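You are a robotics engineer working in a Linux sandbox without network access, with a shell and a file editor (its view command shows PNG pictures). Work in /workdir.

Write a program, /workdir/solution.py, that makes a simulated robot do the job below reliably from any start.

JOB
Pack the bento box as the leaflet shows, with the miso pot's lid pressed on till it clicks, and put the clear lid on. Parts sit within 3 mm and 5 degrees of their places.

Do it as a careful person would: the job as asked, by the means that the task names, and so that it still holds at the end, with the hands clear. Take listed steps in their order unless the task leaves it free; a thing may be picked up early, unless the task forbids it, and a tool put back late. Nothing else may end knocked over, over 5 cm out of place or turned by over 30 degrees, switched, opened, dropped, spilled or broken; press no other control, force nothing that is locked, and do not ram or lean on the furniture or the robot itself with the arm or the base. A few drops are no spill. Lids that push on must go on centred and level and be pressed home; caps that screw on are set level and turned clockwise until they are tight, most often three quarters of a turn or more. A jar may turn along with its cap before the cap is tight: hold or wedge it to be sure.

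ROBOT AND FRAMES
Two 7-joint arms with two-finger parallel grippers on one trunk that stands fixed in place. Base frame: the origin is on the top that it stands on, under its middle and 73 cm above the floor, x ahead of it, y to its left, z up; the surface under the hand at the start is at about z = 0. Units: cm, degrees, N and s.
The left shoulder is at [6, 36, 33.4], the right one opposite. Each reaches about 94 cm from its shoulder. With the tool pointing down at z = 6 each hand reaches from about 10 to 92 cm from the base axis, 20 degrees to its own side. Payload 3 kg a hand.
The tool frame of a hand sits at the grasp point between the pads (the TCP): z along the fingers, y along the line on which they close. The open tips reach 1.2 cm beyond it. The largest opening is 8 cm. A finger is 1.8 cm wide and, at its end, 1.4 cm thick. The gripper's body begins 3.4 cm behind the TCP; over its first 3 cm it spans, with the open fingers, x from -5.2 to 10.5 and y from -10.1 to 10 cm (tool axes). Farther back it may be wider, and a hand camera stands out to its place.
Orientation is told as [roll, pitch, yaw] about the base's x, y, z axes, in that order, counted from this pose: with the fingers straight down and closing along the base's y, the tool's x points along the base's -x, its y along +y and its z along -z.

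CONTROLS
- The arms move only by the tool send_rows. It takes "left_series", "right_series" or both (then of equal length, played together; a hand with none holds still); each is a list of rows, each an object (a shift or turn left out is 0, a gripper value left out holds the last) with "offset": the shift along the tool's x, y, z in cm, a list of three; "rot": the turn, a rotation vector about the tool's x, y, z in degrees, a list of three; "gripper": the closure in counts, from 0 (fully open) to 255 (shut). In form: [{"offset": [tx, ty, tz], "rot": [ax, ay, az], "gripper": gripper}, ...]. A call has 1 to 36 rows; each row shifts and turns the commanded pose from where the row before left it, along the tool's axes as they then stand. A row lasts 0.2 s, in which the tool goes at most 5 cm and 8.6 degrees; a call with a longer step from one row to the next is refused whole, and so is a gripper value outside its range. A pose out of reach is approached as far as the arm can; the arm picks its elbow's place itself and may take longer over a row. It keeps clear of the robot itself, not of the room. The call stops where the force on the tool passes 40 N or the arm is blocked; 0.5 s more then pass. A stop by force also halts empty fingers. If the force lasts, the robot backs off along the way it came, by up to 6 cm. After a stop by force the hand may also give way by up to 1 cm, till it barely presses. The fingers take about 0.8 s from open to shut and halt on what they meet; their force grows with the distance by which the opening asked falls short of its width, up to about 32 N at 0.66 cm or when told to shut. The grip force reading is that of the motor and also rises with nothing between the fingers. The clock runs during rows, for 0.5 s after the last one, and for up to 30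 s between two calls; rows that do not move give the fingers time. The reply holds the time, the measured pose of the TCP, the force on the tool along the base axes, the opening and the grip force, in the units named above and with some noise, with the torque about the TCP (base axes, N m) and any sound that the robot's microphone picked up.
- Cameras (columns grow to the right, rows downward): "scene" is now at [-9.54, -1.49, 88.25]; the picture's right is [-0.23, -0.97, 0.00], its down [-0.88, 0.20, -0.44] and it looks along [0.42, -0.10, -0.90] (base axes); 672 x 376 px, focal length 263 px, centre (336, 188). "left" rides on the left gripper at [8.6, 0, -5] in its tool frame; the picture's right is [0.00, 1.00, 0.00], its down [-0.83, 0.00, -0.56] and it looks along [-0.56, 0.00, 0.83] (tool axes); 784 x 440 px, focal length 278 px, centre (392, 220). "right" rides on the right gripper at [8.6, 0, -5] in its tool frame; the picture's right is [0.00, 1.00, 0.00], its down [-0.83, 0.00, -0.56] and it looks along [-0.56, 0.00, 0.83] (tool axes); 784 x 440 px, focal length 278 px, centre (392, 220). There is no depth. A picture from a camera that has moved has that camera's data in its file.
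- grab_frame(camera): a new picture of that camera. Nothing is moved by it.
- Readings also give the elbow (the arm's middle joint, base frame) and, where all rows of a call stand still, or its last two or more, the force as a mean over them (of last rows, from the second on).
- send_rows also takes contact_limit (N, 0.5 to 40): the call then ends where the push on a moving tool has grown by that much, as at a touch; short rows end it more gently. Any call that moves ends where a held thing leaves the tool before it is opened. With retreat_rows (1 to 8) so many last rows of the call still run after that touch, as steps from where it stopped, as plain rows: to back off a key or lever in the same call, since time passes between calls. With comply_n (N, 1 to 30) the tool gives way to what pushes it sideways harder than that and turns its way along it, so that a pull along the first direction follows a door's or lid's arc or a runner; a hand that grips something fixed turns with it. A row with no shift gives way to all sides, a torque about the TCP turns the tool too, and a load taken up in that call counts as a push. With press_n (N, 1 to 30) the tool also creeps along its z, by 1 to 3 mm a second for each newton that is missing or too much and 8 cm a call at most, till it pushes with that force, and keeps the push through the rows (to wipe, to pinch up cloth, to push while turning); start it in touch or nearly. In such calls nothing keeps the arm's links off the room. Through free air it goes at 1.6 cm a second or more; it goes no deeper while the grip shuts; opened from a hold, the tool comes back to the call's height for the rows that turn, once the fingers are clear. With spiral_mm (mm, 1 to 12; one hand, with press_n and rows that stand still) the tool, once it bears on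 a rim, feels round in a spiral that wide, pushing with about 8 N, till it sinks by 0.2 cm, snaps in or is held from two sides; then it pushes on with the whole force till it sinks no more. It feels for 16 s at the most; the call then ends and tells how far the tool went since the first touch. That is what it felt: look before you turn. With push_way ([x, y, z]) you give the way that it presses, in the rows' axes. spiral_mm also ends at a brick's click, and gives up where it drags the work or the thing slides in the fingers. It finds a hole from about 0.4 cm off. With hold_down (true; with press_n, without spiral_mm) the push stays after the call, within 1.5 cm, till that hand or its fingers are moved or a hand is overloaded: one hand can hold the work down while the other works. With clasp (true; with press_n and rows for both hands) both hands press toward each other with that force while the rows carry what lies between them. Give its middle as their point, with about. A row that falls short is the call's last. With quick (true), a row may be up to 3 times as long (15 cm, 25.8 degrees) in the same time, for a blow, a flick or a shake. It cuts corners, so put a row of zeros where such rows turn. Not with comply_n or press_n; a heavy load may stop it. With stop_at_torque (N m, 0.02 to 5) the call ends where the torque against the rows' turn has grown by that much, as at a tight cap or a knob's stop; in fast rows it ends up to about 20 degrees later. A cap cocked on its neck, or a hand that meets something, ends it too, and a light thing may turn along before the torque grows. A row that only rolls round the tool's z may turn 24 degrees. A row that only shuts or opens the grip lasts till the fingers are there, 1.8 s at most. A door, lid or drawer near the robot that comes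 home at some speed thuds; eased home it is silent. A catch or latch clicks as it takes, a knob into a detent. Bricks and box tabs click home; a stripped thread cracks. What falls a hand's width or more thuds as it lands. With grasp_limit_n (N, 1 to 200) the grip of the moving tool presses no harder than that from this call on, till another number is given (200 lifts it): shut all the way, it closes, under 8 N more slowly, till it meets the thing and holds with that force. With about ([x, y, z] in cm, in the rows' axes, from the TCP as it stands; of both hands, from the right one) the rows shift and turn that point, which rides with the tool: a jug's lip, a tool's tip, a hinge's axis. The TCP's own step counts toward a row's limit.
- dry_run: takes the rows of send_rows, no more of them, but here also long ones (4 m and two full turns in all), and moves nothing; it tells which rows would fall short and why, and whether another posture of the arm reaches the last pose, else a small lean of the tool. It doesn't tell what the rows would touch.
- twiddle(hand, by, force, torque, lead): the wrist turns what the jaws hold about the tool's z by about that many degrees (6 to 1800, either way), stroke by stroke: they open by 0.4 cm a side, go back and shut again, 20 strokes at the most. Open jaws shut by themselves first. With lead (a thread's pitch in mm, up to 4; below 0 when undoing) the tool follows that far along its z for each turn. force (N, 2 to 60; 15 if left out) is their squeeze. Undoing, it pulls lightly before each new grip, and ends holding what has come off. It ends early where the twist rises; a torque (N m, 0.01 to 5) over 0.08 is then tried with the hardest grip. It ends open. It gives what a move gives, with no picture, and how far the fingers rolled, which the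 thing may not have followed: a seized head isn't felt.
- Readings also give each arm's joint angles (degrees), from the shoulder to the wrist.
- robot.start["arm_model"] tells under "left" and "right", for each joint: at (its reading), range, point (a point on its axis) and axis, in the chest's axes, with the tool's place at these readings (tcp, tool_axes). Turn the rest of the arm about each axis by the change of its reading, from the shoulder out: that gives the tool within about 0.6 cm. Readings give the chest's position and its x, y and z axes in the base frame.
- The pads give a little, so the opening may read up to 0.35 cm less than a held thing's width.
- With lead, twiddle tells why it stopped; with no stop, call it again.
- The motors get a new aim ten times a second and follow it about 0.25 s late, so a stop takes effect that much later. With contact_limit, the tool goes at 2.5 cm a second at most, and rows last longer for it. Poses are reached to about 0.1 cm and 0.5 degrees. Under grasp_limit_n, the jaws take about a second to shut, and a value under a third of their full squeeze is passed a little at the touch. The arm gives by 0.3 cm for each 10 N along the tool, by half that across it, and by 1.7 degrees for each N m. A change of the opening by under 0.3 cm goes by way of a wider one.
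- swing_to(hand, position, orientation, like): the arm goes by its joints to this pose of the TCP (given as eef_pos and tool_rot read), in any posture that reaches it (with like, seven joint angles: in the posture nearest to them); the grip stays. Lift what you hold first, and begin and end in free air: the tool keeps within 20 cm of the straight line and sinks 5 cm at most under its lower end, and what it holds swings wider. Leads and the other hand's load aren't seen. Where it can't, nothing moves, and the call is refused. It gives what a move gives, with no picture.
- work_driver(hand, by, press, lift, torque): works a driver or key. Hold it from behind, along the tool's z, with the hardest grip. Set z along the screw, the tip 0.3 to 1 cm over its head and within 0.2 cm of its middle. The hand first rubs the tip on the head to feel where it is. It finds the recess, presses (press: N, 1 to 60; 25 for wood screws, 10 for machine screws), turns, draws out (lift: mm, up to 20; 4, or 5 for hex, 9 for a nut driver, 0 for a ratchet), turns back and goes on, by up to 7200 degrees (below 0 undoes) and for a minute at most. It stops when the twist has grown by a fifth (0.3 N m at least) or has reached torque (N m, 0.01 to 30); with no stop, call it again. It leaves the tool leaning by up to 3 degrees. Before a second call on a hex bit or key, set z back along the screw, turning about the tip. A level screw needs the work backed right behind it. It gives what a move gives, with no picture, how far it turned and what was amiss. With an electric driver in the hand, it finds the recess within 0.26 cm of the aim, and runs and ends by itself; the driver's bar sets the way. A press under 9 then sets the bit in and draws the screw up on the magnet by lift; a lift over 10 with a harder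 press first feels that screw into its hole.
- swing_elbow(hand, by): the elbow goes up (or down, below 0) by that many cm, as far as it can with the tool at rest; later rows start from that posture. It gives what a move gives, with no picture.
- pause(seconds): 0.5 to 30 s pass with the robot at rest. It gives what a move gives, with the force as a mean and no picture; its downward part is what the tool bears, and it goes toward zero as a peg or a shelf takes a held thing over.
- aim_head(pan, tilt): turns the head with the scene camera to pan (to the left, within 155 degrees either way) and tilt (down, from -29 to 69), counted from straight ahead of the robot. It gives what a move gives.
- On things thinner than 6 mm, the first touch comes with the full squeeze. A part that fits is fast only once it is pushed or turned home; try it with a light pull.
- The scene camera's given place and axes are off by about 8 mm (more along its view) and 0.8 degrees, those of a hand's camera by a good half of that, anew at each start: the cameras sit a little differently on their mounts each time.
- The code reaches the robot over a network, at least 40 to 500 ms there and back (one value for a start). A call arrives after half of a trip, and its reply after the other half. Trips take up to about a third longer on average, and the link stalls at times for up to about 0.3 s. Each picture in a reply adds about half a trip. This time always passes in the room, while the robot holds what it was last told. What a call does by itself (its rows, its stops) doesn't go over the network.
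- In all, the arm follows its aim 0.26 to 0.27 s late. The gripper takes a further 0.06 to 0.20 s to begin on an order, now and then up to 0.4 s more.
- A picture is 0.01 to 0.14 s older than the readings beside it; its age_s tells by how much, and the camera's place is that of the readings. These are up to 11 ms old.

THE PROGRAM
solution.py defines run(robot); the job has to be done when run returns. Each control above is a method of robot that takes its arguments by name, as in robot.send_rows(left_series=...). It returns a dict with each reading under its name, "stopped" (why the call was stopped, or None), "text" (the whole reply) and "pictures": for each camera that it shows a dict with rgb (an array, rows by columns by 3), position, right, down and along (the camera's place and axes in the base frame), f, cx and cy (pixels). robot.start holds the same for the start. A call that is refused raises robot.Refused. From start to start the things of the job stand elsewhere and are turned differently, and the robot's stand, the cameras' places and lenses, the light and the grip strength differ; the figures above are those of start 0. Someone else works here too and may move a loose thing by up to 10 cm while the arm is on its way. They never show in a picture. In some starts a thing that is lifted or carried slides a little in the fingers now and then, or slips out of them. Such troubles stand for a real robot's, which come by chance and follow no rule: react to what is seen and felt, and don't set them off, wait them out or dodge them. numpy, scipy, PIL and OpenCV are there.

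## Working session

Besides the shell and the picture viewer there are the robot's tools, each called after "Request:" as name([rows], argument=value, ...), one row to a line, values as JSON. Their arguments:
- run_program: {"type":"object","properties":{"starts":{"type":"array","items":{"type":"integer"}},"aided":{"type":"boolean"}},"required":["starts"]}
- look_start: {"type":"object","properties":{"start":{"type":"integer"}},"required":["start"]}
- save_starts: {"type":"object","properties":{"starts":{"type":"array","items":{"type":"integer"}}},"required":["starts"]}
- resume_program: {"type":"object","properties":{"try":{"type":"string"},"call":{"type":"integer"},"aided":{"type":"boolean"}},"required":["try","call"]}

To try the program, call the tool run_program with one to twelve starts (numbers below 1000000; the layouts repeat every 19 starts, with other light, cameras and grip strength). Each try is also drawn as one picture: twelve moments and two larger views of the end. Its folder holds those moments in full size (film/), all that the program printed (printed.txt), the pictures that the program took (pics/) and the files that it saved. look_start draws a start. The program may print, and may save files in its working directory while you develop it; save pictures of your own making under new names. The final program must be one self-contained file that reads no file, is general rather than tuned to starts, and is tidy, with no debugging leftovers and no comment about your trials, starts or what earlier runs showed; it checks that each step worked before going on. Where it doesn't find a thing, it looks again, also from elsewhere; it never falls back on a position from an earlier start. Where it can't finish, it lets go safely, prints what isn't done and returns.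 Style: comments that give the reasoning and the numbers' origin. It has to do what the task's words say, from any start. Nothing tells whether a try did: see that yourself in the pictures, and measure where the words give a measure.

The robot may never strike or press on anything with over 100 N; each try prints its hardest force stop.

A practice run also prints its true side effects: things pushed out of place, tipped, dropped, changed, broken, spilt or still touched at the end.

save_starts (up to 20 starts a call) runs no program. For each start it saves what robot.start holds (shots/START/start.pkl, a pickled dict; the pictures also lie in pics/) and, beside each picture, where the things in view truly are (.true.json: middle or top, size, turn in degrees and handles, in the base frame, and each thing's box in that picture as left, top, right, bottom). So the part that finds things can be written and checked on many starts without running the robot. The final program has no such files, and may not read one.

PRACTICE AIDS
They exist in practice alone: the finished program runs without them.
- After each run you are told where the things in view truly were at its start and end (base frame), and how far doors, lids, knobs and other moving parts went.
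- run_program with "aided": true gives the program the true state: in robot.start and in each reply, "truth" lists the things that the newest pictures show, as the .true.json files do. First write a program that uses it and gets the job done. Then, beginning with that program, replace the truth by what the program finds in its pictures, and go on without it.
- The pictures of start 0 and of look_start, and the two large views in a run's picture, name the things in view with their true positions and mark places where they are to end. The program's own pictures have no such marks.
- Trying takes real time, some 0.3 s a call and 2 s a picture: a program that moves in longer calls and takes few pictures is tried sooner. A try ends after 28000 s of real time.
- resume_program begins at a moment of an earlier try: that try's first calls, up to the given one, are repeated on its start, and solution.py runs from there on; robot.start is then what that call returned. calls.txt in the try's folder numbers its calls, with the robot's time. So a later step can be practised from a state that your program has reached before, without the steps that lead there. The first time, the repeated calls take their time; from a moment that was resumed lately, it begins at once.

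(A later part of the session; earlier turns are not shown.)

```bash
cd /workdir; mkdir -p tools view; cat > tools/mont.py <<'E'
import sys, cv2, numpy as np
def mont(imgs, cols):
    h=max(i.shape[0] for i in imgs); w=max(i.shape[1] for i in imgs)
    rows=(len(imgs)+cols-1)//cols
    M=np.zeros((rows*h,cols*w,3),np.uint8)
    for k,i in enumerate(imgs):
        r,c=divmod(k,cols); M[r*h:r*h+i.shape[0],c*w:c*w+i.shape[1]]=i
    return M
if __name__=='__main__':
    out=sys.argv[1]; cols=int(sys.argv[2]); sc=float(sys.argv[3])
    ims=[]
    for f in sys.argv[4:]:
        i=cv2.imread(f); i=cv2.resize(i,None,fx=sc,fy=sc,interpolation=cv2.INTER_CUBIC if sc>1 else cv2.INTER_AREA)
        cv2.putText(i,f[-40:],(3,12),0,0.4,(0,255,255),1); ims.append(i)
    cv2.imwrite(out,mont(ims,cols))
E
python3 tools/mont.py view/a.png 3 1 $(for i in 0 1 2 3 4 5 6 7 8; do echo shots/$i/pics/000_scene.png; done); python3 tools/mont.py view/b.png 3 1 $(for i in 9 10 11 12 13 14 15 16 17 18; do echo shots/$i/pics/000_scene.png; done)
python3 - <<'E'
import json,pickle
for s in range(19):
    d=pickle.load(open(f'shots/{s}/start.pkl','rb'))
    t=json.load(open(f'shots/{s}/pics/000_scene.true.json'))
    print(s,d['left_eef_pos'],d['right_eef_pos'],d['head pan, tilt'],d['chest position'],d['pictures']['scene']['position'],d['pictures']['scene']['f'],d['pictures']['left']['f'],d['pictures']['right']['f'])
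    for x in t['things']: print('    ',x['name'],x['centre'],x['size'],x['yaw'],x['foot_top_z'])
E
```

```text
0 [55.32, 30.0, 34.84] [54.72, -21.99, 34.98] [-13.0, 64.1] [-0.0, -0.01, 33.39] [-9.54 -1.49 88.25] 262.9 278.5 278.5
     bento box [30.8, -8.9, 2.4] [24.4, 18.4, 4.8] -89.0 [0.0, 4.8]
     long divider [47.5, -44.8, 2.9] [23.4, 0.4, 3.8] -118.0 [1.0, 4.8]
     short divider [44.4, -43.1, 2.9] [17.4, 0.4, 3.8] -118.0 [1.0, 4.8]
     rice roll [29.2, 25.2, 2.3] [3.0, 5.0, 3.0] -84.0 [0.8, 3.8]
     rice roll [29.9, 18.7, 2.3] [3.0, 5.0, 3.0] -84.0 [0.8, 3.8]
     rice roll [30.7, 12.2, 2.3] [3.0, 5.0, 3.0] -84.0 [0.8, 3.8]
     omelette slice [21.8, 17.8, 2.0] [3.2, 4.8, 2.4] -84.0 [0.8, 3.2]
     omelette slice [22.5, 11.3, 2.0] [3.2, 4.8, 2.4] -84.0 [0.8, 3.2]
     sushi roll [14.5, 17.0, 2.1] [3.1, 3.1, 2.6] -84.0 [0.8, 3.4]
     sushi roll [15.3, 10.5, 2.1] [3.1, 3.1, 2.6] -84.0 [0.8, 3.4]
     cherry tomato [13.8, 23.6, 2.1] [2.9, 2.9, 2.6] -84.0 [0.8, 3.4]
     meatball [21.0, 24.4, 2.2] [3.1, 3.1, 2.8] -84.0 [0.8, 3.6]
     green side cup [41.4, 9.5, 1.0] [4.8, 4.7, 2.1] -74.0 [0.0, 2.1]
     orange side cup [44.4, -5.3, 1.0] [4.8, 4.7, 2.1] -86.0 [0.0, 2.1]
     miso pot [41.5, -25.3, 1.3] [2.8, 2.8, 2.6] -78.0 [0.0, 2.6]
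     bento lid [23.9, -36.9, 1.7] [25.4, 19.4, 3.3] -93.0 [0.0, 3.3]
1 [55.01, 34.73, 24.71] [65.88, -19.87, 33.04] [-14.0, 64.1] [-0.0, -0.0, 33.38] [-9.56 -1.61 88.25] 275.1 278.5 278.5
     bento box [28.5, -3.8, 2.4] [24.4, 18.4, 4.8] -86.0 [0.0, 4.8]
     long divider [48.8, -35.5, 2.9] [23.4, 0.4, 3.8] -87.0 [1.0, 4.8]
     short divider [45.2, -35.7, 2.9] [17.4, 0.4, 3.8] -87.0 [1.0, 4.8]
     rice roll [33.4, 29.7, 2.3] [3.0, 5.0, 3.0] -88.0 [0.8, 3.8]
     rice roll [33.7, 23.2, 2.3] [3.0, 5.0, 3.0] -88.0 [0.8, 3.8]
     rice roll [33.9, 16.7, 2.3] [3.0, 5.0, 3.0] -88.0 [0.8, 3.8]
     omelette slice [25.5, 22.9, 2.0] [3.2, 4.8, 2.4] -88.0 [0.8, 3.2]
     omelette slice [25.7, 16.4, 2.0] [3.2, 4.8, 2.4] -88.0 [0.8, 3.2]
     sushi roll [18.2, 22.6, 2.1] [3.1, 3.1, 2.6] -88.0 [0.8, 3.4]
     sushi roll [18.4, 16.1, 2.1] [3.1, 3.1, 2.6] -88.0 [0.8, 3.4]
     cherry tomato [17.9, 29.3, 2.1] [2.9, 2.9, 2.6] -88.0 [0.8, 3.4]
     meatball [25.2, 29.6, 2.2] [3.1, 3.1, 2.8] -88.0 [0.8, 3.6]
     green side cup [46.0, 10.1, 1.0] [4.8, 4.7, 2.1] -107.0 [0.0, 2.1]
     orange side cup [47.3, 0.0, 1.0] [4.8, 4.7, 2.1] -81.0 [0.0, 2.1]
     miso pot [46.9, -9.5, 1.3] [2.8, 2.8, 2.6] -103.0 [0.0, 2.6]
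     bento lid [27.6, -35.9, 1.7] [25.4, 19.4, 3.3] -97.0 [0.0, 3.3]
2 [58.19, 36.25, 33.9] [51.66, -14.27, 35.14] [-20.2, 63.9] [-0.01, -0.01, 33.42] [-9.74 -2.29 88.27] 271.7 278.5 278.5
     bento box [31.4, -4.9, 2.4] [24.4, 18.4, 4.8] -87.0 [0.0, 4.8]
     long divider [46.1, -37.3, 2.9] [23.4, 0.4, 3.8] -102.0 [1.0, 4.8]
     short divider [42.6, -36.6, 2.9] [17.4, 0.4, 3.8] -102.0 [1.0, 4.8]
     rice roll [31.3, 28.4, 2.3] [3.0, 5.0, 3.0] -88.0 [0.8, 3.8]
     rice roll [31.5, 21.9, 2.3] [3.0, 5.0, 3.0] -88.0 [0.8, 3.8]
     rice roll [31.7, 15.4, 2.3] [3.0, 5.0, 3.0] -88.0 [0.8, 3.8]
     omelette slice [23.3, 21.7, 2.0] [3.2, 4.8, 2.4] -88.0 [0.8, 3.2]
     omelette slice [23.5, 15.2, 2.0] [3.2, 4.8, 2.4] -88.0 [0.8, 3.2]
     sushi roll [16.0, 21.4, 2.1] [3.1, 3.1, 2.6] -88.0 [0.8, 3.4]
     sushi roll [16.2, 14.9, 2.1] [3.1, 3.1, 2.6] -88.0 [0.8, 3.4]
     cherry tomato [15.8, 28.1, 2.1] [2.9, 2.9, 2.6] -88.0 [0.8, 3.4]
     meatball [23.1, 28.4, 2.2] [3.1, 3.1, 2.8] -88.0 [0.8, 3.6]
     green side cup [48.5, 7.6, 1.0] [4.8, 4.7, 2.1] -66.0 [0.0, 2.1]
     orange side cup [49.9, -2.5, 1.0] [4.8, 4.7, 2.1] -88.0 [0.0, 2.1]
     miso pot [45.9, -8.7, 1.3] [2.8, 2.8, 2.6] -104.0 [0.0, 2.6]
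     bento lid [27.7, -34.2, 1.7] [25.4, 19.4, 3.3] -90.0 [0.0, 3.3]
3 [51.66, 31.85, 30.25] [59.51, -13.64, 30.77] [-2.1, 60.5] [-0.01, 0.0, 33.4] [-8.88 -0.26 88.69] 245.8 278.5 278.5
     bento box [30.7, -3.3, 2.4] [24.4, 18.4, 4.8] -86.0 [0.0, 4.8]
     long divider [47.6, -39.0, 2.9] [23.4, 0.4, 3.8] -93.0 [1.0, 4.8]
     short divider [44.0, -38.9, 2.9] [17.4, 0.4, 3.8] -93.0 [1.0, 4.8]
     rice roll [40.5, 29.1, 2.3] [3.0, 5.0, 3.0] -103.0 [0.8, 3.8]
     rice roll [39.0, 22.7, 2.3] [3.0, 5.0, 3.0] -103.0 [0.8, 3.8]
     rice roll [37.6, 16.4, 2.3] [3.0, 5.0, 3.0] -103.0 [0.8, 3.8]
     omelette slice [31.0, 24.6, 2.0] [3.2, 4.8, 2.4] -103.0 [0.8, 3.2]
     omelette slice [29.6, 18.3, 2.0] [3.2, 4.8, 2.4] -103.0 [0.8, 3.2]
     sushi roll [23.9, 26.2, 2.1] [3.1, 3.1, 2.6] -103.0 [0.8, 3.4]
     sushi roll [22.5, 19.9, 2.1] [3.1, 3.1, 2.6] -103.0 [0.8, 3.4]
     cherry tomato [25.5, 32.8, 2.1] [2.9, 2.9, 2.6] -103.0 [0.8, 3.4]
     meatball [32.6, 31.1, 2.2] [3.1, 3.1, 2.8] -103.0 [0.8, 3.6]
     green side cup [45.7, 7.0, 1.0] [4.8, 4.7, 2.1] -93.0 [0.0, 2.1]
     orange side cup [45.1, -0.6, 1.0] [4.8, 4.7, 2.1] -87.0 [0.0, 2.1]
     miso pot [47.7, -8.2, 1.3] [2.8, 2.8, 2.6] -91.0 [0.0, 2.6]
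     bento lid [26.8, -31.9, 1.7] [25.4, 19.4, 3.3] -90.0 [0.0, 3.3]
4 [54.37, 42.13, 25.99] [55.49, -7.27, 31.46] [-12.1, 63.1] [0.02, -0.01, 33.4] [-9.37 -1.42 88.37] 291.3 278.5 278.5
     bento box [31.1, -4.3, 2.4] [24.4, 18.4, 4.8] -93.0 [0.0, 4.8]
     long divider [50.0, -36.3, 2.9] [23.4, 0.4, 3.8] -85.0 [1.0, 4.8]
     short divider [46.4, -36.7, 2.9] [17.4, 0.4, 3.8] -85.0 [1.0, 4.8]
     rice roll [40.7, 28.6, 2.3] [3.0, 5.0, 3.0] -115.0 [0.8, 3.8]
     rice roll [37.9, 22.7, 2.3] [3.0, 5.0, 3.0] -115.0 [0.8, 3.8]
     rice roll [35.2, 16.8, 2.3] [3.0, 5.0, 3.0] -115.0 [0.8, 3.8]
     omelette slice [30.5, 26.2, 2.0] [3.2, 4.8, 2.4] -115.0 [0.8, 3.2]
     omelette slice [27.7, 20.3, 2.0] [3.2, 4.8, 2.4] -115.0 [0.8, 3.2]
     sushi roll [23.9, 29.2, 2.1] [3.1, 3.1, 2.6] -115.0 [0.8, 3.4]
     sushi roll [21.1, 23.3, 2.1] [3.1, 3.1, 2.6] -115.0 [0.8, 3.4]
     cherry tomato [26.7, 35.3, 2.1] [2.9, 2.9, 2.6] -115.0 [0.8, 3.4]
     meatball [33.3, 32.2, 2.2] [3.1, 3.1, 2.8] -115.0 [0.8, 3.6]
     green side cup [47.4, 6.0, 1.0] [4.8, 4.7, 2.1] -79.0 [0.0, 2.1]
     orange side cup [48.4, -1.1, 1.0] [4.8, 4.7, 2.1] -88.0 [0.0, 2.1]
     miso pot [44.6, -7.3, 1.3] [2.8, 2.8, 2.6] -86.0 [0.0, 2.6]
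     bento lid [29.3, -34.6, 1.7] [25.4, 19.4, 3.3] -85.0 [0.0, 3.3]
5 [54.76, 38.89, 24.26] [66.67, -19.43, 30.19] [-14.9, 62.7] [0.01, 0.02, 33.4] [-9.4  -1.76 88.42] 278.9 278.5 278.5
     bento box [26.1, -3.8, 2.4] [24.4, 18.4, 4.8] -98.0 [0.0, 4.8]
     long divider [51.3, -34.8, 2.9] [23.4, 0.4, 3.8] -81.0 [1.0, 4.8]
     short divider [47.7, -35.4, 2.9] [17.4, 0.4, 3.8] -81.0 [1.0, 4.8]
     rice roll [33.4, 32.9, 2.3] [3.0, 5.0, 3.0] -83.0 [0.8, 3.8]
     rice roll [34.1, 26.5, 2.3] [3.0, 5.0, 3.0] -83.0 [0.8, 3.8]
     rice roll [34.9, 20.0, 2.3] [3.0, 5.0, 3.0] -83.0 [0.8, 3.8]
     omelette slice [26.0, 25.5, 2.0] [3.2, 4.8, 2.4] -83.0 [0.8, 3.2]
     omelette slice [26.8, 19.0, 2.0] [3.2, 4.8, 2.4] -83.0 [0.8, 3.2]
     sushi roll [18.7, 24.6, 2.1] [3.1, 3.1, 2.6] -83.0 [0.8, 3.4]
     sushi roll [19.5, 18.1, 2.1] [3.1, 3.1, 2.6] -83.0 [0.8, 3.4]
     cherry tomato [17.9, 31.3, 2.1] [2.9, 2.9, 2.6] -83.0 [0.8, 3.4]
     meatball [25.2, 32.1, 2.2] [3.1, 3.1, 2.8] -83.0 [0.8, 3.6]
     green side cup [43.9, 8.4, 1.0] [4.8, 4.7, 2.1] -115.0 [0.0, 2.1]
     orange side cup [41.9, -1.2, 1.0] [4.8, 4.7, 2.1] -98.0 [0.0, 2.1]
     miso pot [43.3, -7.1, 1.3] [2.8, 2.8, 2.6] -82.0 [0.0, 2.6]
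     bento lid [26.5, -35.1, 1.7] [25.4, 19.4, 3.3] -78.0 [0.0, 3.3]
6 [47.93, 34.58, 33.18] [57.55, -13.8, 27.22] [-10.6, 60.6] [-0.02, 0.01, 33.41] [-9.02 -1.31 88.66] 291.6 278.5 278.5
     bento box [30.4, -2.0, 2.4] [24.4, 18.4, 4.8] -86.0 [0.0, 4.8]
     long divider [54.0, -33.3, 2.9] [23.4, 0.4, 3.8] -121.0 [1.0, 4.8]
     short divider [50.9, -31.5, 2.9] [17.4, 0.4, 3.8] -121.0 [1.0, 4.8]
     rice roll [38.4, 34.1, 2.3] [3.0, 5.0, 3.0] -76.0 [0.8, 3.8]
     rice roll [40.0, 27.8, 2.3] [3.0, 5.0, 3.0] -76.0 [0.8, 3.8]
     rice roll [41.6, 21.5, 2.3] [3.0, 5.0, 3.0] -76.0 [0.8, 3.8]
     omelette slice [32.1, 25.8, 2.0] [3.2, 4.8, 2.4] -76.0 [0.8, 3.2]
     omelette slice [33.7, 19.5, 2.0] [3.2, 4.8, 2.4] -76.0 [0.8, 3.2]
     sushi roll [25.0, 24.0, 2.1] [3.1, 3.1, 2.6] -76.0 [0.8, 3.4]
     sushi roll [26.6, 17.7, 2.1] [3.1, 3.1, 2.6] -76.0 [0.8, 3.4]
     cherry tomato [23.3, 30.4, 2.1] [2.9, 2.9, 2.6] -76.0 [0.8, 3.4]
     meatball [30.4, 32.3, 2.2] [3.1, 3.1, 2.8] -76.0 [0.8, 3.6]
     green side cup [45.3, 8.2, 1.0] [4.8, 4.7, 2.1] -96.0 [0.0, 2.1]
     orange side cup [46.7, -2.8, 1.0] [4.8, 4.7, 2.1] -92.0 [0.0, 2.1]
     miso pot [46.9, -8.8, 1.3] [2.8, 2.8, 2.6] -77.0 [0.0, 2.6]
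     bento lid [27.1, -31.8, 1.7] [25.4, 19.4, 3.3] -111.0 [0.0, 3.3]
7 [54.19, 39.73, 25.29] [66.63, -19.58, 31.87] [-26.9, 68.8] [-0.01, 0.03, 33.42] [-10.67  -2.7   87.74] 253.8 278.5 278.5
     bento box [29.1, -3.8, 2.4] [24.4, 18.4, 4.8] -94.0 [0.0, 4.8]
     long divider [42.9, -36.2, 2.9] [23.4, 0.4, 3.8] -60.0 [1.0, 4.8]
     short divider [39.8, -38.0, 2.9] [17.4, 0.4, 3.8] -60.0 [1.0, 4.8]
     rice roll [43.1, 32.8, 2.3] [3.0, 5.0, 3.0] -76.0 [0.8, 3.8]
     rice roll [44.6, 26.5, 2.3] [3.0, 5.0, 3.0] -76.0 [0.8, 3.8]
     rice roll [46.2, 20.2, 2.3] [3.0, 5.0, 3.0] -76.0 [0.8, 3.8]
     omelette slice [36.7, 24.6, 2.0] [3.2, 4.8, 2.4] -76.0 [0.8, 3.2]
     omelette slice [38.2, 18.3, 2.0] [3.2, 4.8, 2.4] -76.0 [0.8, 3.2]
     sushi roll [29.6, 22.9, 2.1] [3.1, 3.1, 2.6] -76.0 [0.8, 3.4]
     sushi roll [31.1, 16.6, 2.1] [3.1, 3.1, 2.6] -76.0 [0.8, 3.4]
     cherry tomato [28.0, 29.4, 2.1] [2.9, 2.9, 2.6] -76.0 [0.8, 3.4]
     meatball [35.1, 31.1, 2.2] [3.1, 3.1, 2.8] -76.0 [0.8, 3.6]
     green side cup [44.1, 6.0, 1.0] [4.8, 4.7, 2.1] -101.0 [0.0, 2.1]
     orange side cup [50.1, -7.4, 1.0] [4.8, 4.7, 2.1] -90.0 [0.0, 2.1]
     miso pot [42.4, -7.2, 1.3] [2.8, 2.8, 2.6] -103.0 [0.0, 2.6]
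     bento lid [23.1, -33.0, 1.7] [25.4, 19.4, 3.3] -90.0 [0.0, 3.3]
8 [53.43, 39.97, 33.33] [55.64, -13.0, 27.57] [-16.4, 63.3] [-0.01, -0.02, 33.41] [-9.53 -1.9  88.34] 302.6 278.5 278.5
     bento box [27.6, -3.3, 2.4] [24.4, 18.4, 4.8] -88.0 [0.0, 4.8]
     long divider [50.1, -37.2, 2.9] [23.4, 0.4, 3.8] -87.0 [1.0, 4.8]
     short divider [46.5, -37.4, 2.9] [17.4, 0.4, 3.8] -87.0 [1.0, 4.8]
     rice roll [38.2, 29.8, 2.3] [3.0, 5.0, 3.0] -99.0 [0.8, 3.8]
     rice roll [37.2, 23.4, 2.3] [3.0, 5.0, 3.0] -99.0 [0.8, 3.8]
     rice roll [36.2, 17.0, 2.3] [3.0, 5.0, 3.0] -99.0 [0.8, 3.8]
     omelette slice [29.1, 24.7, 2.0] [3.2, 4.8, 2.4] -99.0 [0.8, 3.2]
     omelette slice [28.1, 18.3, 2.0] [3.2, 4.8, 2.4] -99.0 [0.8, 3.2]
     sushi roll [21.9, 25.8, 2.1] [3.1, 3.1, 2.6] -99.0 [0.8, 3.4]
     sushi roll [20.8, 19.4, 2.1] [3.1, 3.1, 2.6] -99.0 [0.8, 3.4]
     cherry tomato [22.9, 32.4, 2.1] [2.9, 2.9, 2.6] -99.0 [0.8, 3.4]
     meatball [30.1, 31.3, 2.2] [3.1, 3.1, 2.8] -99.0 [0.8, 3.6]
     green side cup [42.8, 7.2, 1.0] [4.8, 4.7, 2.1] -77.0 [0.0, 2.1]
     orange side cup [42.9, -1.3, 1.0] [4.8, 4.7, 2.1] -112.0 [0.0, 2.1]
     miso pot [48.7, -10.6, 1.3] [2.8, 2.8, 2.6] -73.0 [0.0, 2.6]
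     bento lid [30.0, -35.8, 1.7] [25.4, 19.4, 3.3] -99.0 [0.0, 3.3]
9 [49.71, 28.19, 28.84] [63.26, -12.89, 28.43] [-14.6, 62.3] [-0.0, 0.0, 33.39] [-9.34 -1.74 88.48] 308.7 278.5 278.5
     bento box [29.4, -3.2, 2.4] [24.4, 18.4, 4.8] -100.0 [0.0, 4.8]
     long divider [47.9, -37.8, 2.9] [23.4, 0.4, 3.8] -64.0 [1.0, 4.8]
     short divider [44.7, -39.4, 2.9] [17.4, 0.4, 3.8] -64.0 [1.0, 4.8]
     rice roll [41.3, 33.1, 2.3] [3.0, 5.0, 3.0] -89.0 [0.8, 3.8]
     rice roll [41.4, 26.6, 2.3] [3.0, 5.0, 3.0] -89.0 [0.8, 3.8]
     rice roll [41.5, 20.1, 2.3] [3.0, 5.0, 3.0] -89.0 [0.8, 3.8]
     omelette slice [33.2, 26.5, 2.0] [3.2, 4.8, 2.4] -89.0 [0.8, 3.2]
     omelette slice [33.3, 20.0, 2.0] [3.2, 4.8, 2.4] -89.0 [0.8, 3.2]
     sushi roll [25.9, 26.4, 2.1] [3.1, 3.1, 2.6] -89.0 [0.8, 3.4]
     sushi roll [26.0, 19.9, 2.1] [3.1, 3.1, 2.6] -89.0 [0.8, 3.4]
     cherry tomato [25.8, 33.1, 2.1] [2.9, 2.9, 2.6] -89.0 [0.8, 3.4]
     meatball [33.1, 33.2, 2.2] [3.1, 3.1, 2.8] -89.0 [0.8, 3.6]
     green side cup [47.0, 7.6, 1.0] [4.8, 4.7, 2.1] -98.0 [0.0, 2.1]
     orange side cup [49.1, -1.9, 1.0] [4.8, 4.7, 2.1] -93.0 [0.0, 2.1]
     miso pot [47.6, -7.8, 1.3] [2.8, 2.8, 2.6] -94.0 [0.0, 2.6]
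     bento lid [24.2, -33.9, 1.7] [25.4, 19.4, 3.3] -93.0 [0.0, 3.3]
10 [32.33, 44.84, 32.59] [55.26, 8.96, 31.95] [10.0, 65.9] [-0.01, -0.0, 33.39] [-9.71  1.12 88.05] 287.4 278.5 278.5
     bento box [29.0, 5.7, 2.4] [24.4, 18.4, 4.8] -82.0 [0.0, 4.8]
     long divider [45.5, -22.7, 2.9] [23.4, 0.4, 3.8] -84.0 [1.0, 4.8]
     short divider [41.9, -23.0, 2.9] [17.4, 0.4, 3.8] -84.0 [1.0, 4.8]
     rice roll [35.6, 42.2, 2.3] [3.0, 5.0, 3.0] -84.0 [0.8, 3.8]
     rice roll [36.3, 35.8, 2.3] [3.0, 5.0, 3.0] -84.0 [0.8, 3.8]
     rice roll [36.9, 29.3, 2.3] [3.0, 5.0, 3.0] -84.0 [0.8, 3.8]
     omelette slice [28.1, 34.9, 2.0] [3.2, 4.8, 2.4] -84.0 [0.8, 3.2]
     omelette slice [28.8, 28.5, 2.0] [3.2, 4.8, 2.4] -84.0 [0.8, 3.2]
     sushi roll [20.8, 34.2, 2.1] [3.1, 3.1, 2.6] -84.0 [0.8, 3.4]
     sushi roll [21.5, 27.7, 2.1] [3.1, 3.1, 2.6] -84.0 [0.8, 3.4]
     meatball [27.4, 41.6, 2.2] [3.1, 3.1, 2.8] -84.0 [0.8, 3.6]
     green side cup [46.4, 19.3, 1.0] [4.8, 4.7, 2.1] -107.0 [0.0, 2.1]
     orange side cup [46.2, 10.0, 1.0] [4.8, 4.7, 2.1] -85.0 [0.0, 2.1]
     miso pot [44.3, 2.8, 1.3] [2.8, 2.8, 2.6] -92.0 [0.0, 2.6]
     bento lid [23.2, -26.7, 1.7] [25.4, 19.4, 3.3] -96.0 [0.0, 3.3]
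     pot lid [46.8, -3.1, 0.6] [3.1, 3.1, 1.1] 120.0 [0.0, 1.1]
11 [51.54, 27.55, 34.51] [53.84, -15.13, 28.45] [-3.4, 63.9] [-0.0, -0.01, 33.39] [-9.34 -0.4  88.28] 260.0 278.5 278.5
     bento box [27.2, -4.5, 2.4] [24.4, 18.4, 4.8] -98.0 [0.0, 4.8]
     long divider [48.3, -36.3, 2.9] [23.4, 0.4, 3.8] -97.0 [1.0, 4.8]
     short divider [44.8, -35.9, 2.9] [17.4, 0.4, 3.8] -97.0 [1.0, 4.8]
     rice roll [35.8, 29.8, 2.3] [3.0, 5.0, 3.0] -93.0 [0.8, 3.8]
     rice roll [35.4, 23.3, 2.3] [3.0, 5.0, 3.0] -93.0 [0.8, 3.8]
     rice roll [35.1, 16.8, 2.3] [3.0, 5.0, 3.0] -93.0 [0.8, 3.8]
     omelette slice [27.2, 23.7, 2.0] [3.2, 4.8, 2.4] -93.0 [0.8, 3.2]
     omelette slice [26.9, 17.2, 2.0] [3.2, 4.8, 2.4] -93.0 [0.8, 3.2]
     sushi roll [19.9, 24.1, 2.1] [3.1, 3.1, 2.6] -93.0 [0.8, 3.4]
     sushi roll [19.6, 17.6, 2.1] [3.1, 3.1, 2.6] -93.0 [0.8, 3.4]
     cherry tomato [20.3, 30.8, 2.1] [2.9, 2.9, 2.6] -93.0 [0.8, 3.4]
     meatball [27.6, 30.4, 2.2] [3.1, 3.1, 2.8] -93.0 [0.8, 3.6]
     green side cup [49.6, 5.3, 1.0] [4.8, 4.7, 2.1] -102.0 [0.0, 2.1]
     orange side cup [42.9, -1.8, 1.0] [4.8, 4.7, 2.1] -83.0 [0.0, 2.1]
     miso pot [44.7, -9.5, 1.3] [2.8, 2.8, 2.6] -59.0 [0.0, 2.6]
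     bento lid [27.2, -37.6, 1.7] [25.4, 19.4, 3.3] -90.0 [0.0, 3.3]
12 [48.05, 27.01, 32.09] [49.71, -13.08, 34.69] [-29.1, 68.8] [-0.01, -0.01, 33.39] [-10.79  -2.9   87.74] 263.2 278.5 278.5
     bento box [30.2, -5.0, 2.4] [24.4, 18.4, 4.8] -86.0 [0.0, 4.8]
     long divider [50.0, -37.1, 2.9] [23.4, 0.4, 3.8] -87.0 [1.0, 4.8]
     short divider [46.4, -37.3, 2.9] [17.4, 0.4, 3.8] -87.0 [1.0, 4.8]
     rice roll [32.2, 27.5, 2.3] [3.0, 5.0, 3.0] -94.0 [0.8, 3.8]
     rice roll [31.7, 21.0, 2.3] [3.0, 5.0, 3.0] -94.0 [0.8, 3.8]
     rice roll [31.3, 14.5, 2.3] [3.0, 5.0, 3.0] -94.0 [0.8, 3.8]
     omelette slice [23.6, 21.5, 2.0] [3.2, 4.8, 2.4] -94.0 [0.8, 3.2]
     omelette slice [23.1, 15.0, 2.0] [3.2, 4.8, 2.4] -94.0 [0.8, 3.2]
     sushi roll [16.3, 22.0, 2.1] [3.1, 3.1, 2.6] -94.0 [0.8, 3.4]
     sushi roll [15.9, 15.5, 2.1] [3.1, 3.1, 2.6] -94.0 [0.8, 3.4]
     cherry tomato [16.7, 28.7, 2.1] [2.9, 2.9, 2.6] -94.0 [0.8, 3.4]
     meatball [24.0, 28.2, 2.2] [3.1, 3.1, 2.8] -94.0 [0.8, 3.6]
     green side cup [41.8, 12.9, 1.0] [4.8, 4.7, 2.1] -118.0 [0.0, 2.1]
     orange side cup [45.2, -0.6, 1.0] [4.8, 4.7, 2.1] -76.0 [0.0, 2.1]
     miso pot [44.1, -9.8, 1.3] [2.8, 2.8, 2.6] -66.0 [0.0, 2.6]
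     bento lid [28.5, -36.5, 1.7] [25.4, 19.4, 3.3] -73.0 [0.0, 3.3]
13 [50.24, 44.6, 32.78] [65.67, -11.23, 28.8] [-18.3, 65.2] [0.0, -0.01, 33.39] [-9.85 -2.03 88.12] 295.0 278.5 278.5
     bento box [25.7, -4.0, 2.4] [24.4, 18.4, 4.8] -82.0 [0.0, 4.8]
     long divider [49.1, -33.5, 2.9] [23.4, 0.4, 3.8] -90.0 [1.0, 4.8]
     short divider [45.5, -33.5, 2.9] [17.4, 0.4, 3.8] -90.0 [1.0, 4.8]
     rice roll [34.1, 32.0, 2.3] [3.0, 5.0, 3.0] -99.0 [0.8, 3.8]
     rice roll [33.1, 25.5, 2.3] [3.0, 5.0, 3.0] -99.0 [0.8, 3.8]
     rice roll [32.0, 19.1, 2.3] [3.0, 5.0, 3.0] -99.0 [0.8, 3.8]
     omelette slice [25.0, 26.8, 2.0] [3.2, 4.8, 2.4] -99.0 [0.8, 3.2]
     omelette slice [23.9, 20.4, 2.0] [3.2, 4.8, 2.4] -99.0 [0.8, 3.2]
     sushi roll [17.8, 28.0, 2.1] [3.1, 3.1, 2.6] -99.0 [0.8, 3.4]
     sushi roll [16.7, 21.5, 2.1] [3.1, 3.1, 2.6] -99.0 [0.8, 3.4]
     cherry tomato [18.8, 34.6, 2.1] [2.9, 2.9, 2.6] -99.0 [0.8, 3.4]
     meatball [26.0, 33.4, 2.2] [3.1, 3.1, 2.8] -99.0 [0.8, 3.6]
     green side cup [46.0, 11.9, 1.0] [4.8, 4.7, 2.1] -84.0 [0.0, 2.1]
     orange side cup [48.6, -0.6, 1.0] [4.8, 4.7, 2.1] -90.0 [0.0, 2.1]
     miso pot [41.9, -7.7, 1.3] [2.8, 2.8, 2.6] -74.0 [0.0, 2.6]
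     bento lid [27.1, -35.5, 1.7] [25.4, 19.4, 3.3] -120.0 [0.0, 3.3]
14 [47.44, 27.63, 33.27] [62.09, -8.57, 28.25] [-28.5, 68.8] [-0.01, 0.01, 33.41] [-10.75  -2.85  87.74] 262.7 278.5 278.5
     bento box [25.6, -3.5, 2.4] [24.4, 18.4, 4.8] -83.0 [0.0, 4.8]
     long divider [48.9, -34.9, 2.9] [23.4, 0.4, 3.8] -91.0 [1.0, 4.8]
     short divider [45.3, -34.9, 2.9] [17.4, 0.4, 3.8] -91.0 [1.0, 4.8]
     rice roll [35.3, 32.6, 2.3] [3.0, 5.0, 3.0] -95.0 [0.8, 3.8]
     rice roll [34.8, 26.1, 2.3] [3.0, 5.0, 3.0] -95.0 [0.8, 3.8]
     rice roll [34.2, 19.6, 2.3] [3.0, 5.0, 3.0] -95.0 [0.8, 3.8]
     omelette slice [26.6, 26.8, 2.0] [3.2, 4.8, 2.4] -95.0 [0.8, 3.2]
     omelette slice [26.0, 20.3, 2.0] [3.2, 4.8, 2.4] -95.0 [0.8, 3.2]
     sushi roll [19.3, 27.5, 2.1] [3.1, 3.1, 2.6] -95.0 [0.8, 3.4]
     sushi roll [18.8, 21.0, 2.1] [3.1, 3.1, 2.6] -95.0 [0.8, 3.4]
     cherry tomato [19.9, 34.1, 2.1] [2.9, 2.9, 2.6] -95.0 [0.8, 3.4]
     meatball [27.2, 33.5, 2.2] [3.1, 3.1, 2.8] -95.0 [0.8, 3.6]
     green side cup [47.2, 7.0, 1.0] [4.8, 4.7, 2.1] -108.0 [0.0, 2.1]
     orange side cup [45.4, -3.5, 1.0] [4.8, 4.7, 2.1] -57.0 [0.0, 2.1]
     miso pot [40.6, -10.5, 1.3] [2.8, 2.8, 2.6] -101.0 [0.0, 2.6]
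     bento lid [26.8, -37.4, 1.7] [25.4, 19.4, 3.3] -115.0 [0.0, 3.3]
15 [52.72, 34.05, 33.16] [59.57, -13.5, 31.37] [-4.7, 62.0] [0.02, -0.01, 33.41] [-9.1  -0.56 88.51] 245.1 278.5 278.5
     bento box [31.4, -0.4, 2.4] [24.4, 18.4, 4.8] -92.0 [0.0, 4.8]
     long divider [49.6, -38.5, 2.9] [23.4, 0.4, 3.8] -84.0 [1.0, 4.8]
     short divider [46.0, -38.8, 2.9] [17.4, 0.4, 3.8] -84.0 [1.0, 4.8]
     rice roll [42.3, 32.0, 2.3] [3.0, 5.0, 3.0] -89.0 [0.8, 3.8]
     rice roll [42.4, 25.5, 2.3] [3.0, 5.0, 3.0] -89.0 [0.8, 3.8]
     rice roll [42.5, 19.0, 2.3] [3.0, 5.0, 3.0] -89.0 [0.8, 3.8]
     omelette slice [34.2, 25.4, 2.0] [3.2, 4.8, 2.4] -89.0 [0.8, 3.2]
     omelette slice [34.3, 18.9, 2.0] [3.2, 4.8, 2.4] -89.0 [0.8, 3.2]
     sushi roll [26.9, 25.3, 2.1] [3.1, 3.1, 2.6] -89.0 [0.8, 3.4]
     sushi roll [27.0, 18.8, 2.1] [3.1, 3.1, 2.6] -89.0 [0.8, 3.4]
     cherry tomato [26.8, 32.0, 2.1] [2.9, 2.9, 2.6] -89.0 [0.8, 3.4]
     meatball [34.1, 32.1, 2.2] [3.1, 3.1, 2.8] -89.0 [0.8, 3.6]
     green side cup [47.6, 7.7, 1.0] [4.8, 4.7, 2.1] -76.0 [0.0, 2.1]
     orange side cup [47.3, -2.2, 1.0] [4.8, 4.7, 2.1] -61.0 [0.0, 2.1]
     miso pot [48.0, -10.7, 1.3] [2.8, 2.8, 2.6] -86.0 [0.0, 2.6]
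     bento lid [30.0, -37.1, 1.7] [25.4, 19.4, 3.3] -88.0 [0.0, 3.3]
16 [50.76, 42.55, 27.74] [58.58, -12.75, 24.92] [0.1, 64.2] [0.0, -0.01, 33.39] [-9.380e+00  1.000e-02  8.824e+01] 275.7 278.5 278.5
     bento box [30.0, -3.3, 2.4] [24.4, 18.4, 4.8] -85.0 [0.0, 4.8]
     long divider [49.6, -36.5, 2.9] [23.4, 0.4, 3.8] -92.0 [1.0, 4.8]
     short divider [46.0, -36.4, 2.9] [17.4, 0.4, 3.8] -92.0 [1.0, 4.8]
     rice roll [39.1, 27.8, 2.3] [3.0, 5.0, 3.0] -125.0 [0.8, 3.8]
     rice roll [35.4, 22.5, 2.3] [3.0, 5.0, 3.0] -125.0 [0.8, 3.8]
     rice roll [31.7, 17.2, 2.3] [3.0, 5.0, 3.0] -125.0 [0.8, 3.8]
     omelette slice [28.6, 27.2, 2.0] [3.2, 4.8, 2.4] -125.0 [0.8, 3.2]
     omelette slice [24.9, 21.8, 2.0] [3.2, 4.8, 2.4] -125.0 [0.8, 3.2]
     sushi roll [22.6, 31.3, 2.1] [3.1, 3.1, 2.6] -125.0 [0.8, 3.4]
     sushi roll [18.9, 26.0, 2.1] [3.1, 3.1, 2.6] -125.0 [0.8, 3.4]
     cherry tomato [26.5, 36.8, 2.1] [2.9, 2.9, 2.6] -125.0 [0.8, 3.4]
     meatball [32.5, 32.7, 2.2] [3.1, 3.1, 2.8] -125.0 [0.8, 3.6]
     green side cup [46.5, 6.9, 1.0] [4.8, 4.7, 2.1] -81.0 [0.0, 2.1]
     orange side cup [45.2, -0.7, 1.0] [4.8, 4.7, 2.1] -91.0 [0.0, 2.1]
     miso pot [46.4, -10.3, 1.3] [2.8, 2.8, 2.6] -82.0 [0.0, 2.6]
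     bento lid [29.5, -31.9, 1.7] [25.4, 19.4, 3.3] -98.0 [0.0, 3.3]
17 [63.49, 23.57, 34.42] [52.15, -28.03, 27.59] [-20.9, 62.8] [0.0, 0.01, 33.4] [-9.63 -2.43 88.4 ] 288.0 278.5 278.5
     bento box [30.6, -14.1, 2.4] [24.4, 18.4, 4.8] -92.0 [0.0, 4.8]
     long divider [52.1, -47.0, 2.9] [23.4, 0.4, 3.8] -120.0 [1.0, 4.8]
     short divider [49.0, -45.3, 2.9] [17.4, 0.4, 3.8] -120.0 [1.0, 4.8]
     rice roll [32.5, 20.5, 2.3] [3.0, 5.0, 3.0] -103.0 [0.8, 3.8]
     rice roll [31.0, 14.2, 2.3] [3.0, 5.0, 3.0] -103.0 [0.8, 3.8]
     rice roll [29.6, 7.8, 2.3] [3.0, 5.0, 3.0] -103.0 [0.8, 3.8]
     omelette slice [23.0, 16.0, 2.0] [3.2, 4.8, 2.4] -103.0 [0.8, 3.2]
     omelette slice [21.6, 9.7, 2.0] [3.2, 4.8, 2.4] -103.0 [0.8, 3.2]
     sushi roll [15.9, 17.6, 2.1] [3.1, 3.1, 2.6] -103.0 [0.8, 3.4]
     sushi roll [14.5, 11.3, 2.1] [3.1, 3.1, 2.6] -103.0 [0.8, 3.4]
     cherry tomato [17.4, 24.1, 2.1] [2.9, 2.9, 2.6] -103.0 [0.8, 3.4]
     meatball [24.5, 22.5, 2.2] [3.1, 3.1, 2.8] -103.0 [0.8, 3.6]
     green side cup [45.2, -2.8, 1.0] [4.8, 4.7, 2.1] -93.0 [0.0, 2.1]
     orange side cup [45.3, -10.7, 1.0] [4.8, 4.7, 2.1] -103.0 [0.0, 2.1]
     miso pot [43.7, -19.7, 1.3] [2.8, 2.8, 2.6] -66.0 [0.0, 2.6]
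     bento lid [30.2, -44.9, 1.7] [25.4, 19.4, 3.3] -90.0 [0.0, 3.3]
18 [57.51, 29.44, 31.22] [54.21, -17.68, 29.09] [-21.2, 58.7] [-0.0, -0.0, 33.39] [-9.14 -2.66 88.91] 270.1 278.5 278.5
     bento box [28.2, -4.7, 2.4] [24.4, 18.4, 4.8] -86.0 [0.0, 4.8]
     long divider [48.8, -37.4, 2.9] [23.4, 0.4, 3.8] -96.0 [1.0, 4.8]
     short divider [45.2, -37.0, 2.9] [17.4, 0.4, 3.8] -96.0 [1.0, 4.8]
     rice roll [33.3, 28.0, 2.3] [3.0, 5.0, 3.0] -98.0 [0.8, 3.8]
     rice roll [32.4, 21.6, 2.3] [3.0, 5.0, 3.0] -98.0 [0.8, 3.8]
     rice roll [31.4, 15.2, 2.3] [3.0, 5.0, 3.0] -98.0 [0.8, 3.8]
     omelette slice [24.2, 22.8, 2.0] [3.2, 4.8, 2.4] -98.0 [0.8, 3.2]
     omelette slice [23.3, 16.3, 2.0] [3.2, 4.8, 2.4] -98.0 [0.8, 3.2]
     sushi roll [17.0, 23.8, 2.1] [3.1, 3.1, 2.6] -98.0 [0.8, 3.4]
     sushi roll [16.1, 17.4, 2.1] [3.1, 3.1, 2.6] -98.0 [0.8, 3.4]
     cherry tomato [18.0, 30.5, 2.1] [2.9, 2.9, 2.6] -98.0 [0.8, 3.4]
     meatball [25.2, 29.4, 2.2] [3.1, 3.1, 2.8] -98.0 [0.8, 3.6]
     green side cup [44.6, 9.5, 1.0] [4.8, 4.7, 2.1] -69.0 [0.0, 2.1]
     orange side cup [47.4, -3.3, 1.0] [4.8, 4.7, 2.1] -85.0 [0.0, 2.1]
     miso pot [49.1, -10.6, 1.3] [2.8, 2.8, 2.6] -73.0 [0.0, 2.6]
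     bento lid [29.7, -34.0, 1.7] [25.4, 19.4, 3.3] -85.0 [0.0, 3.3]
```

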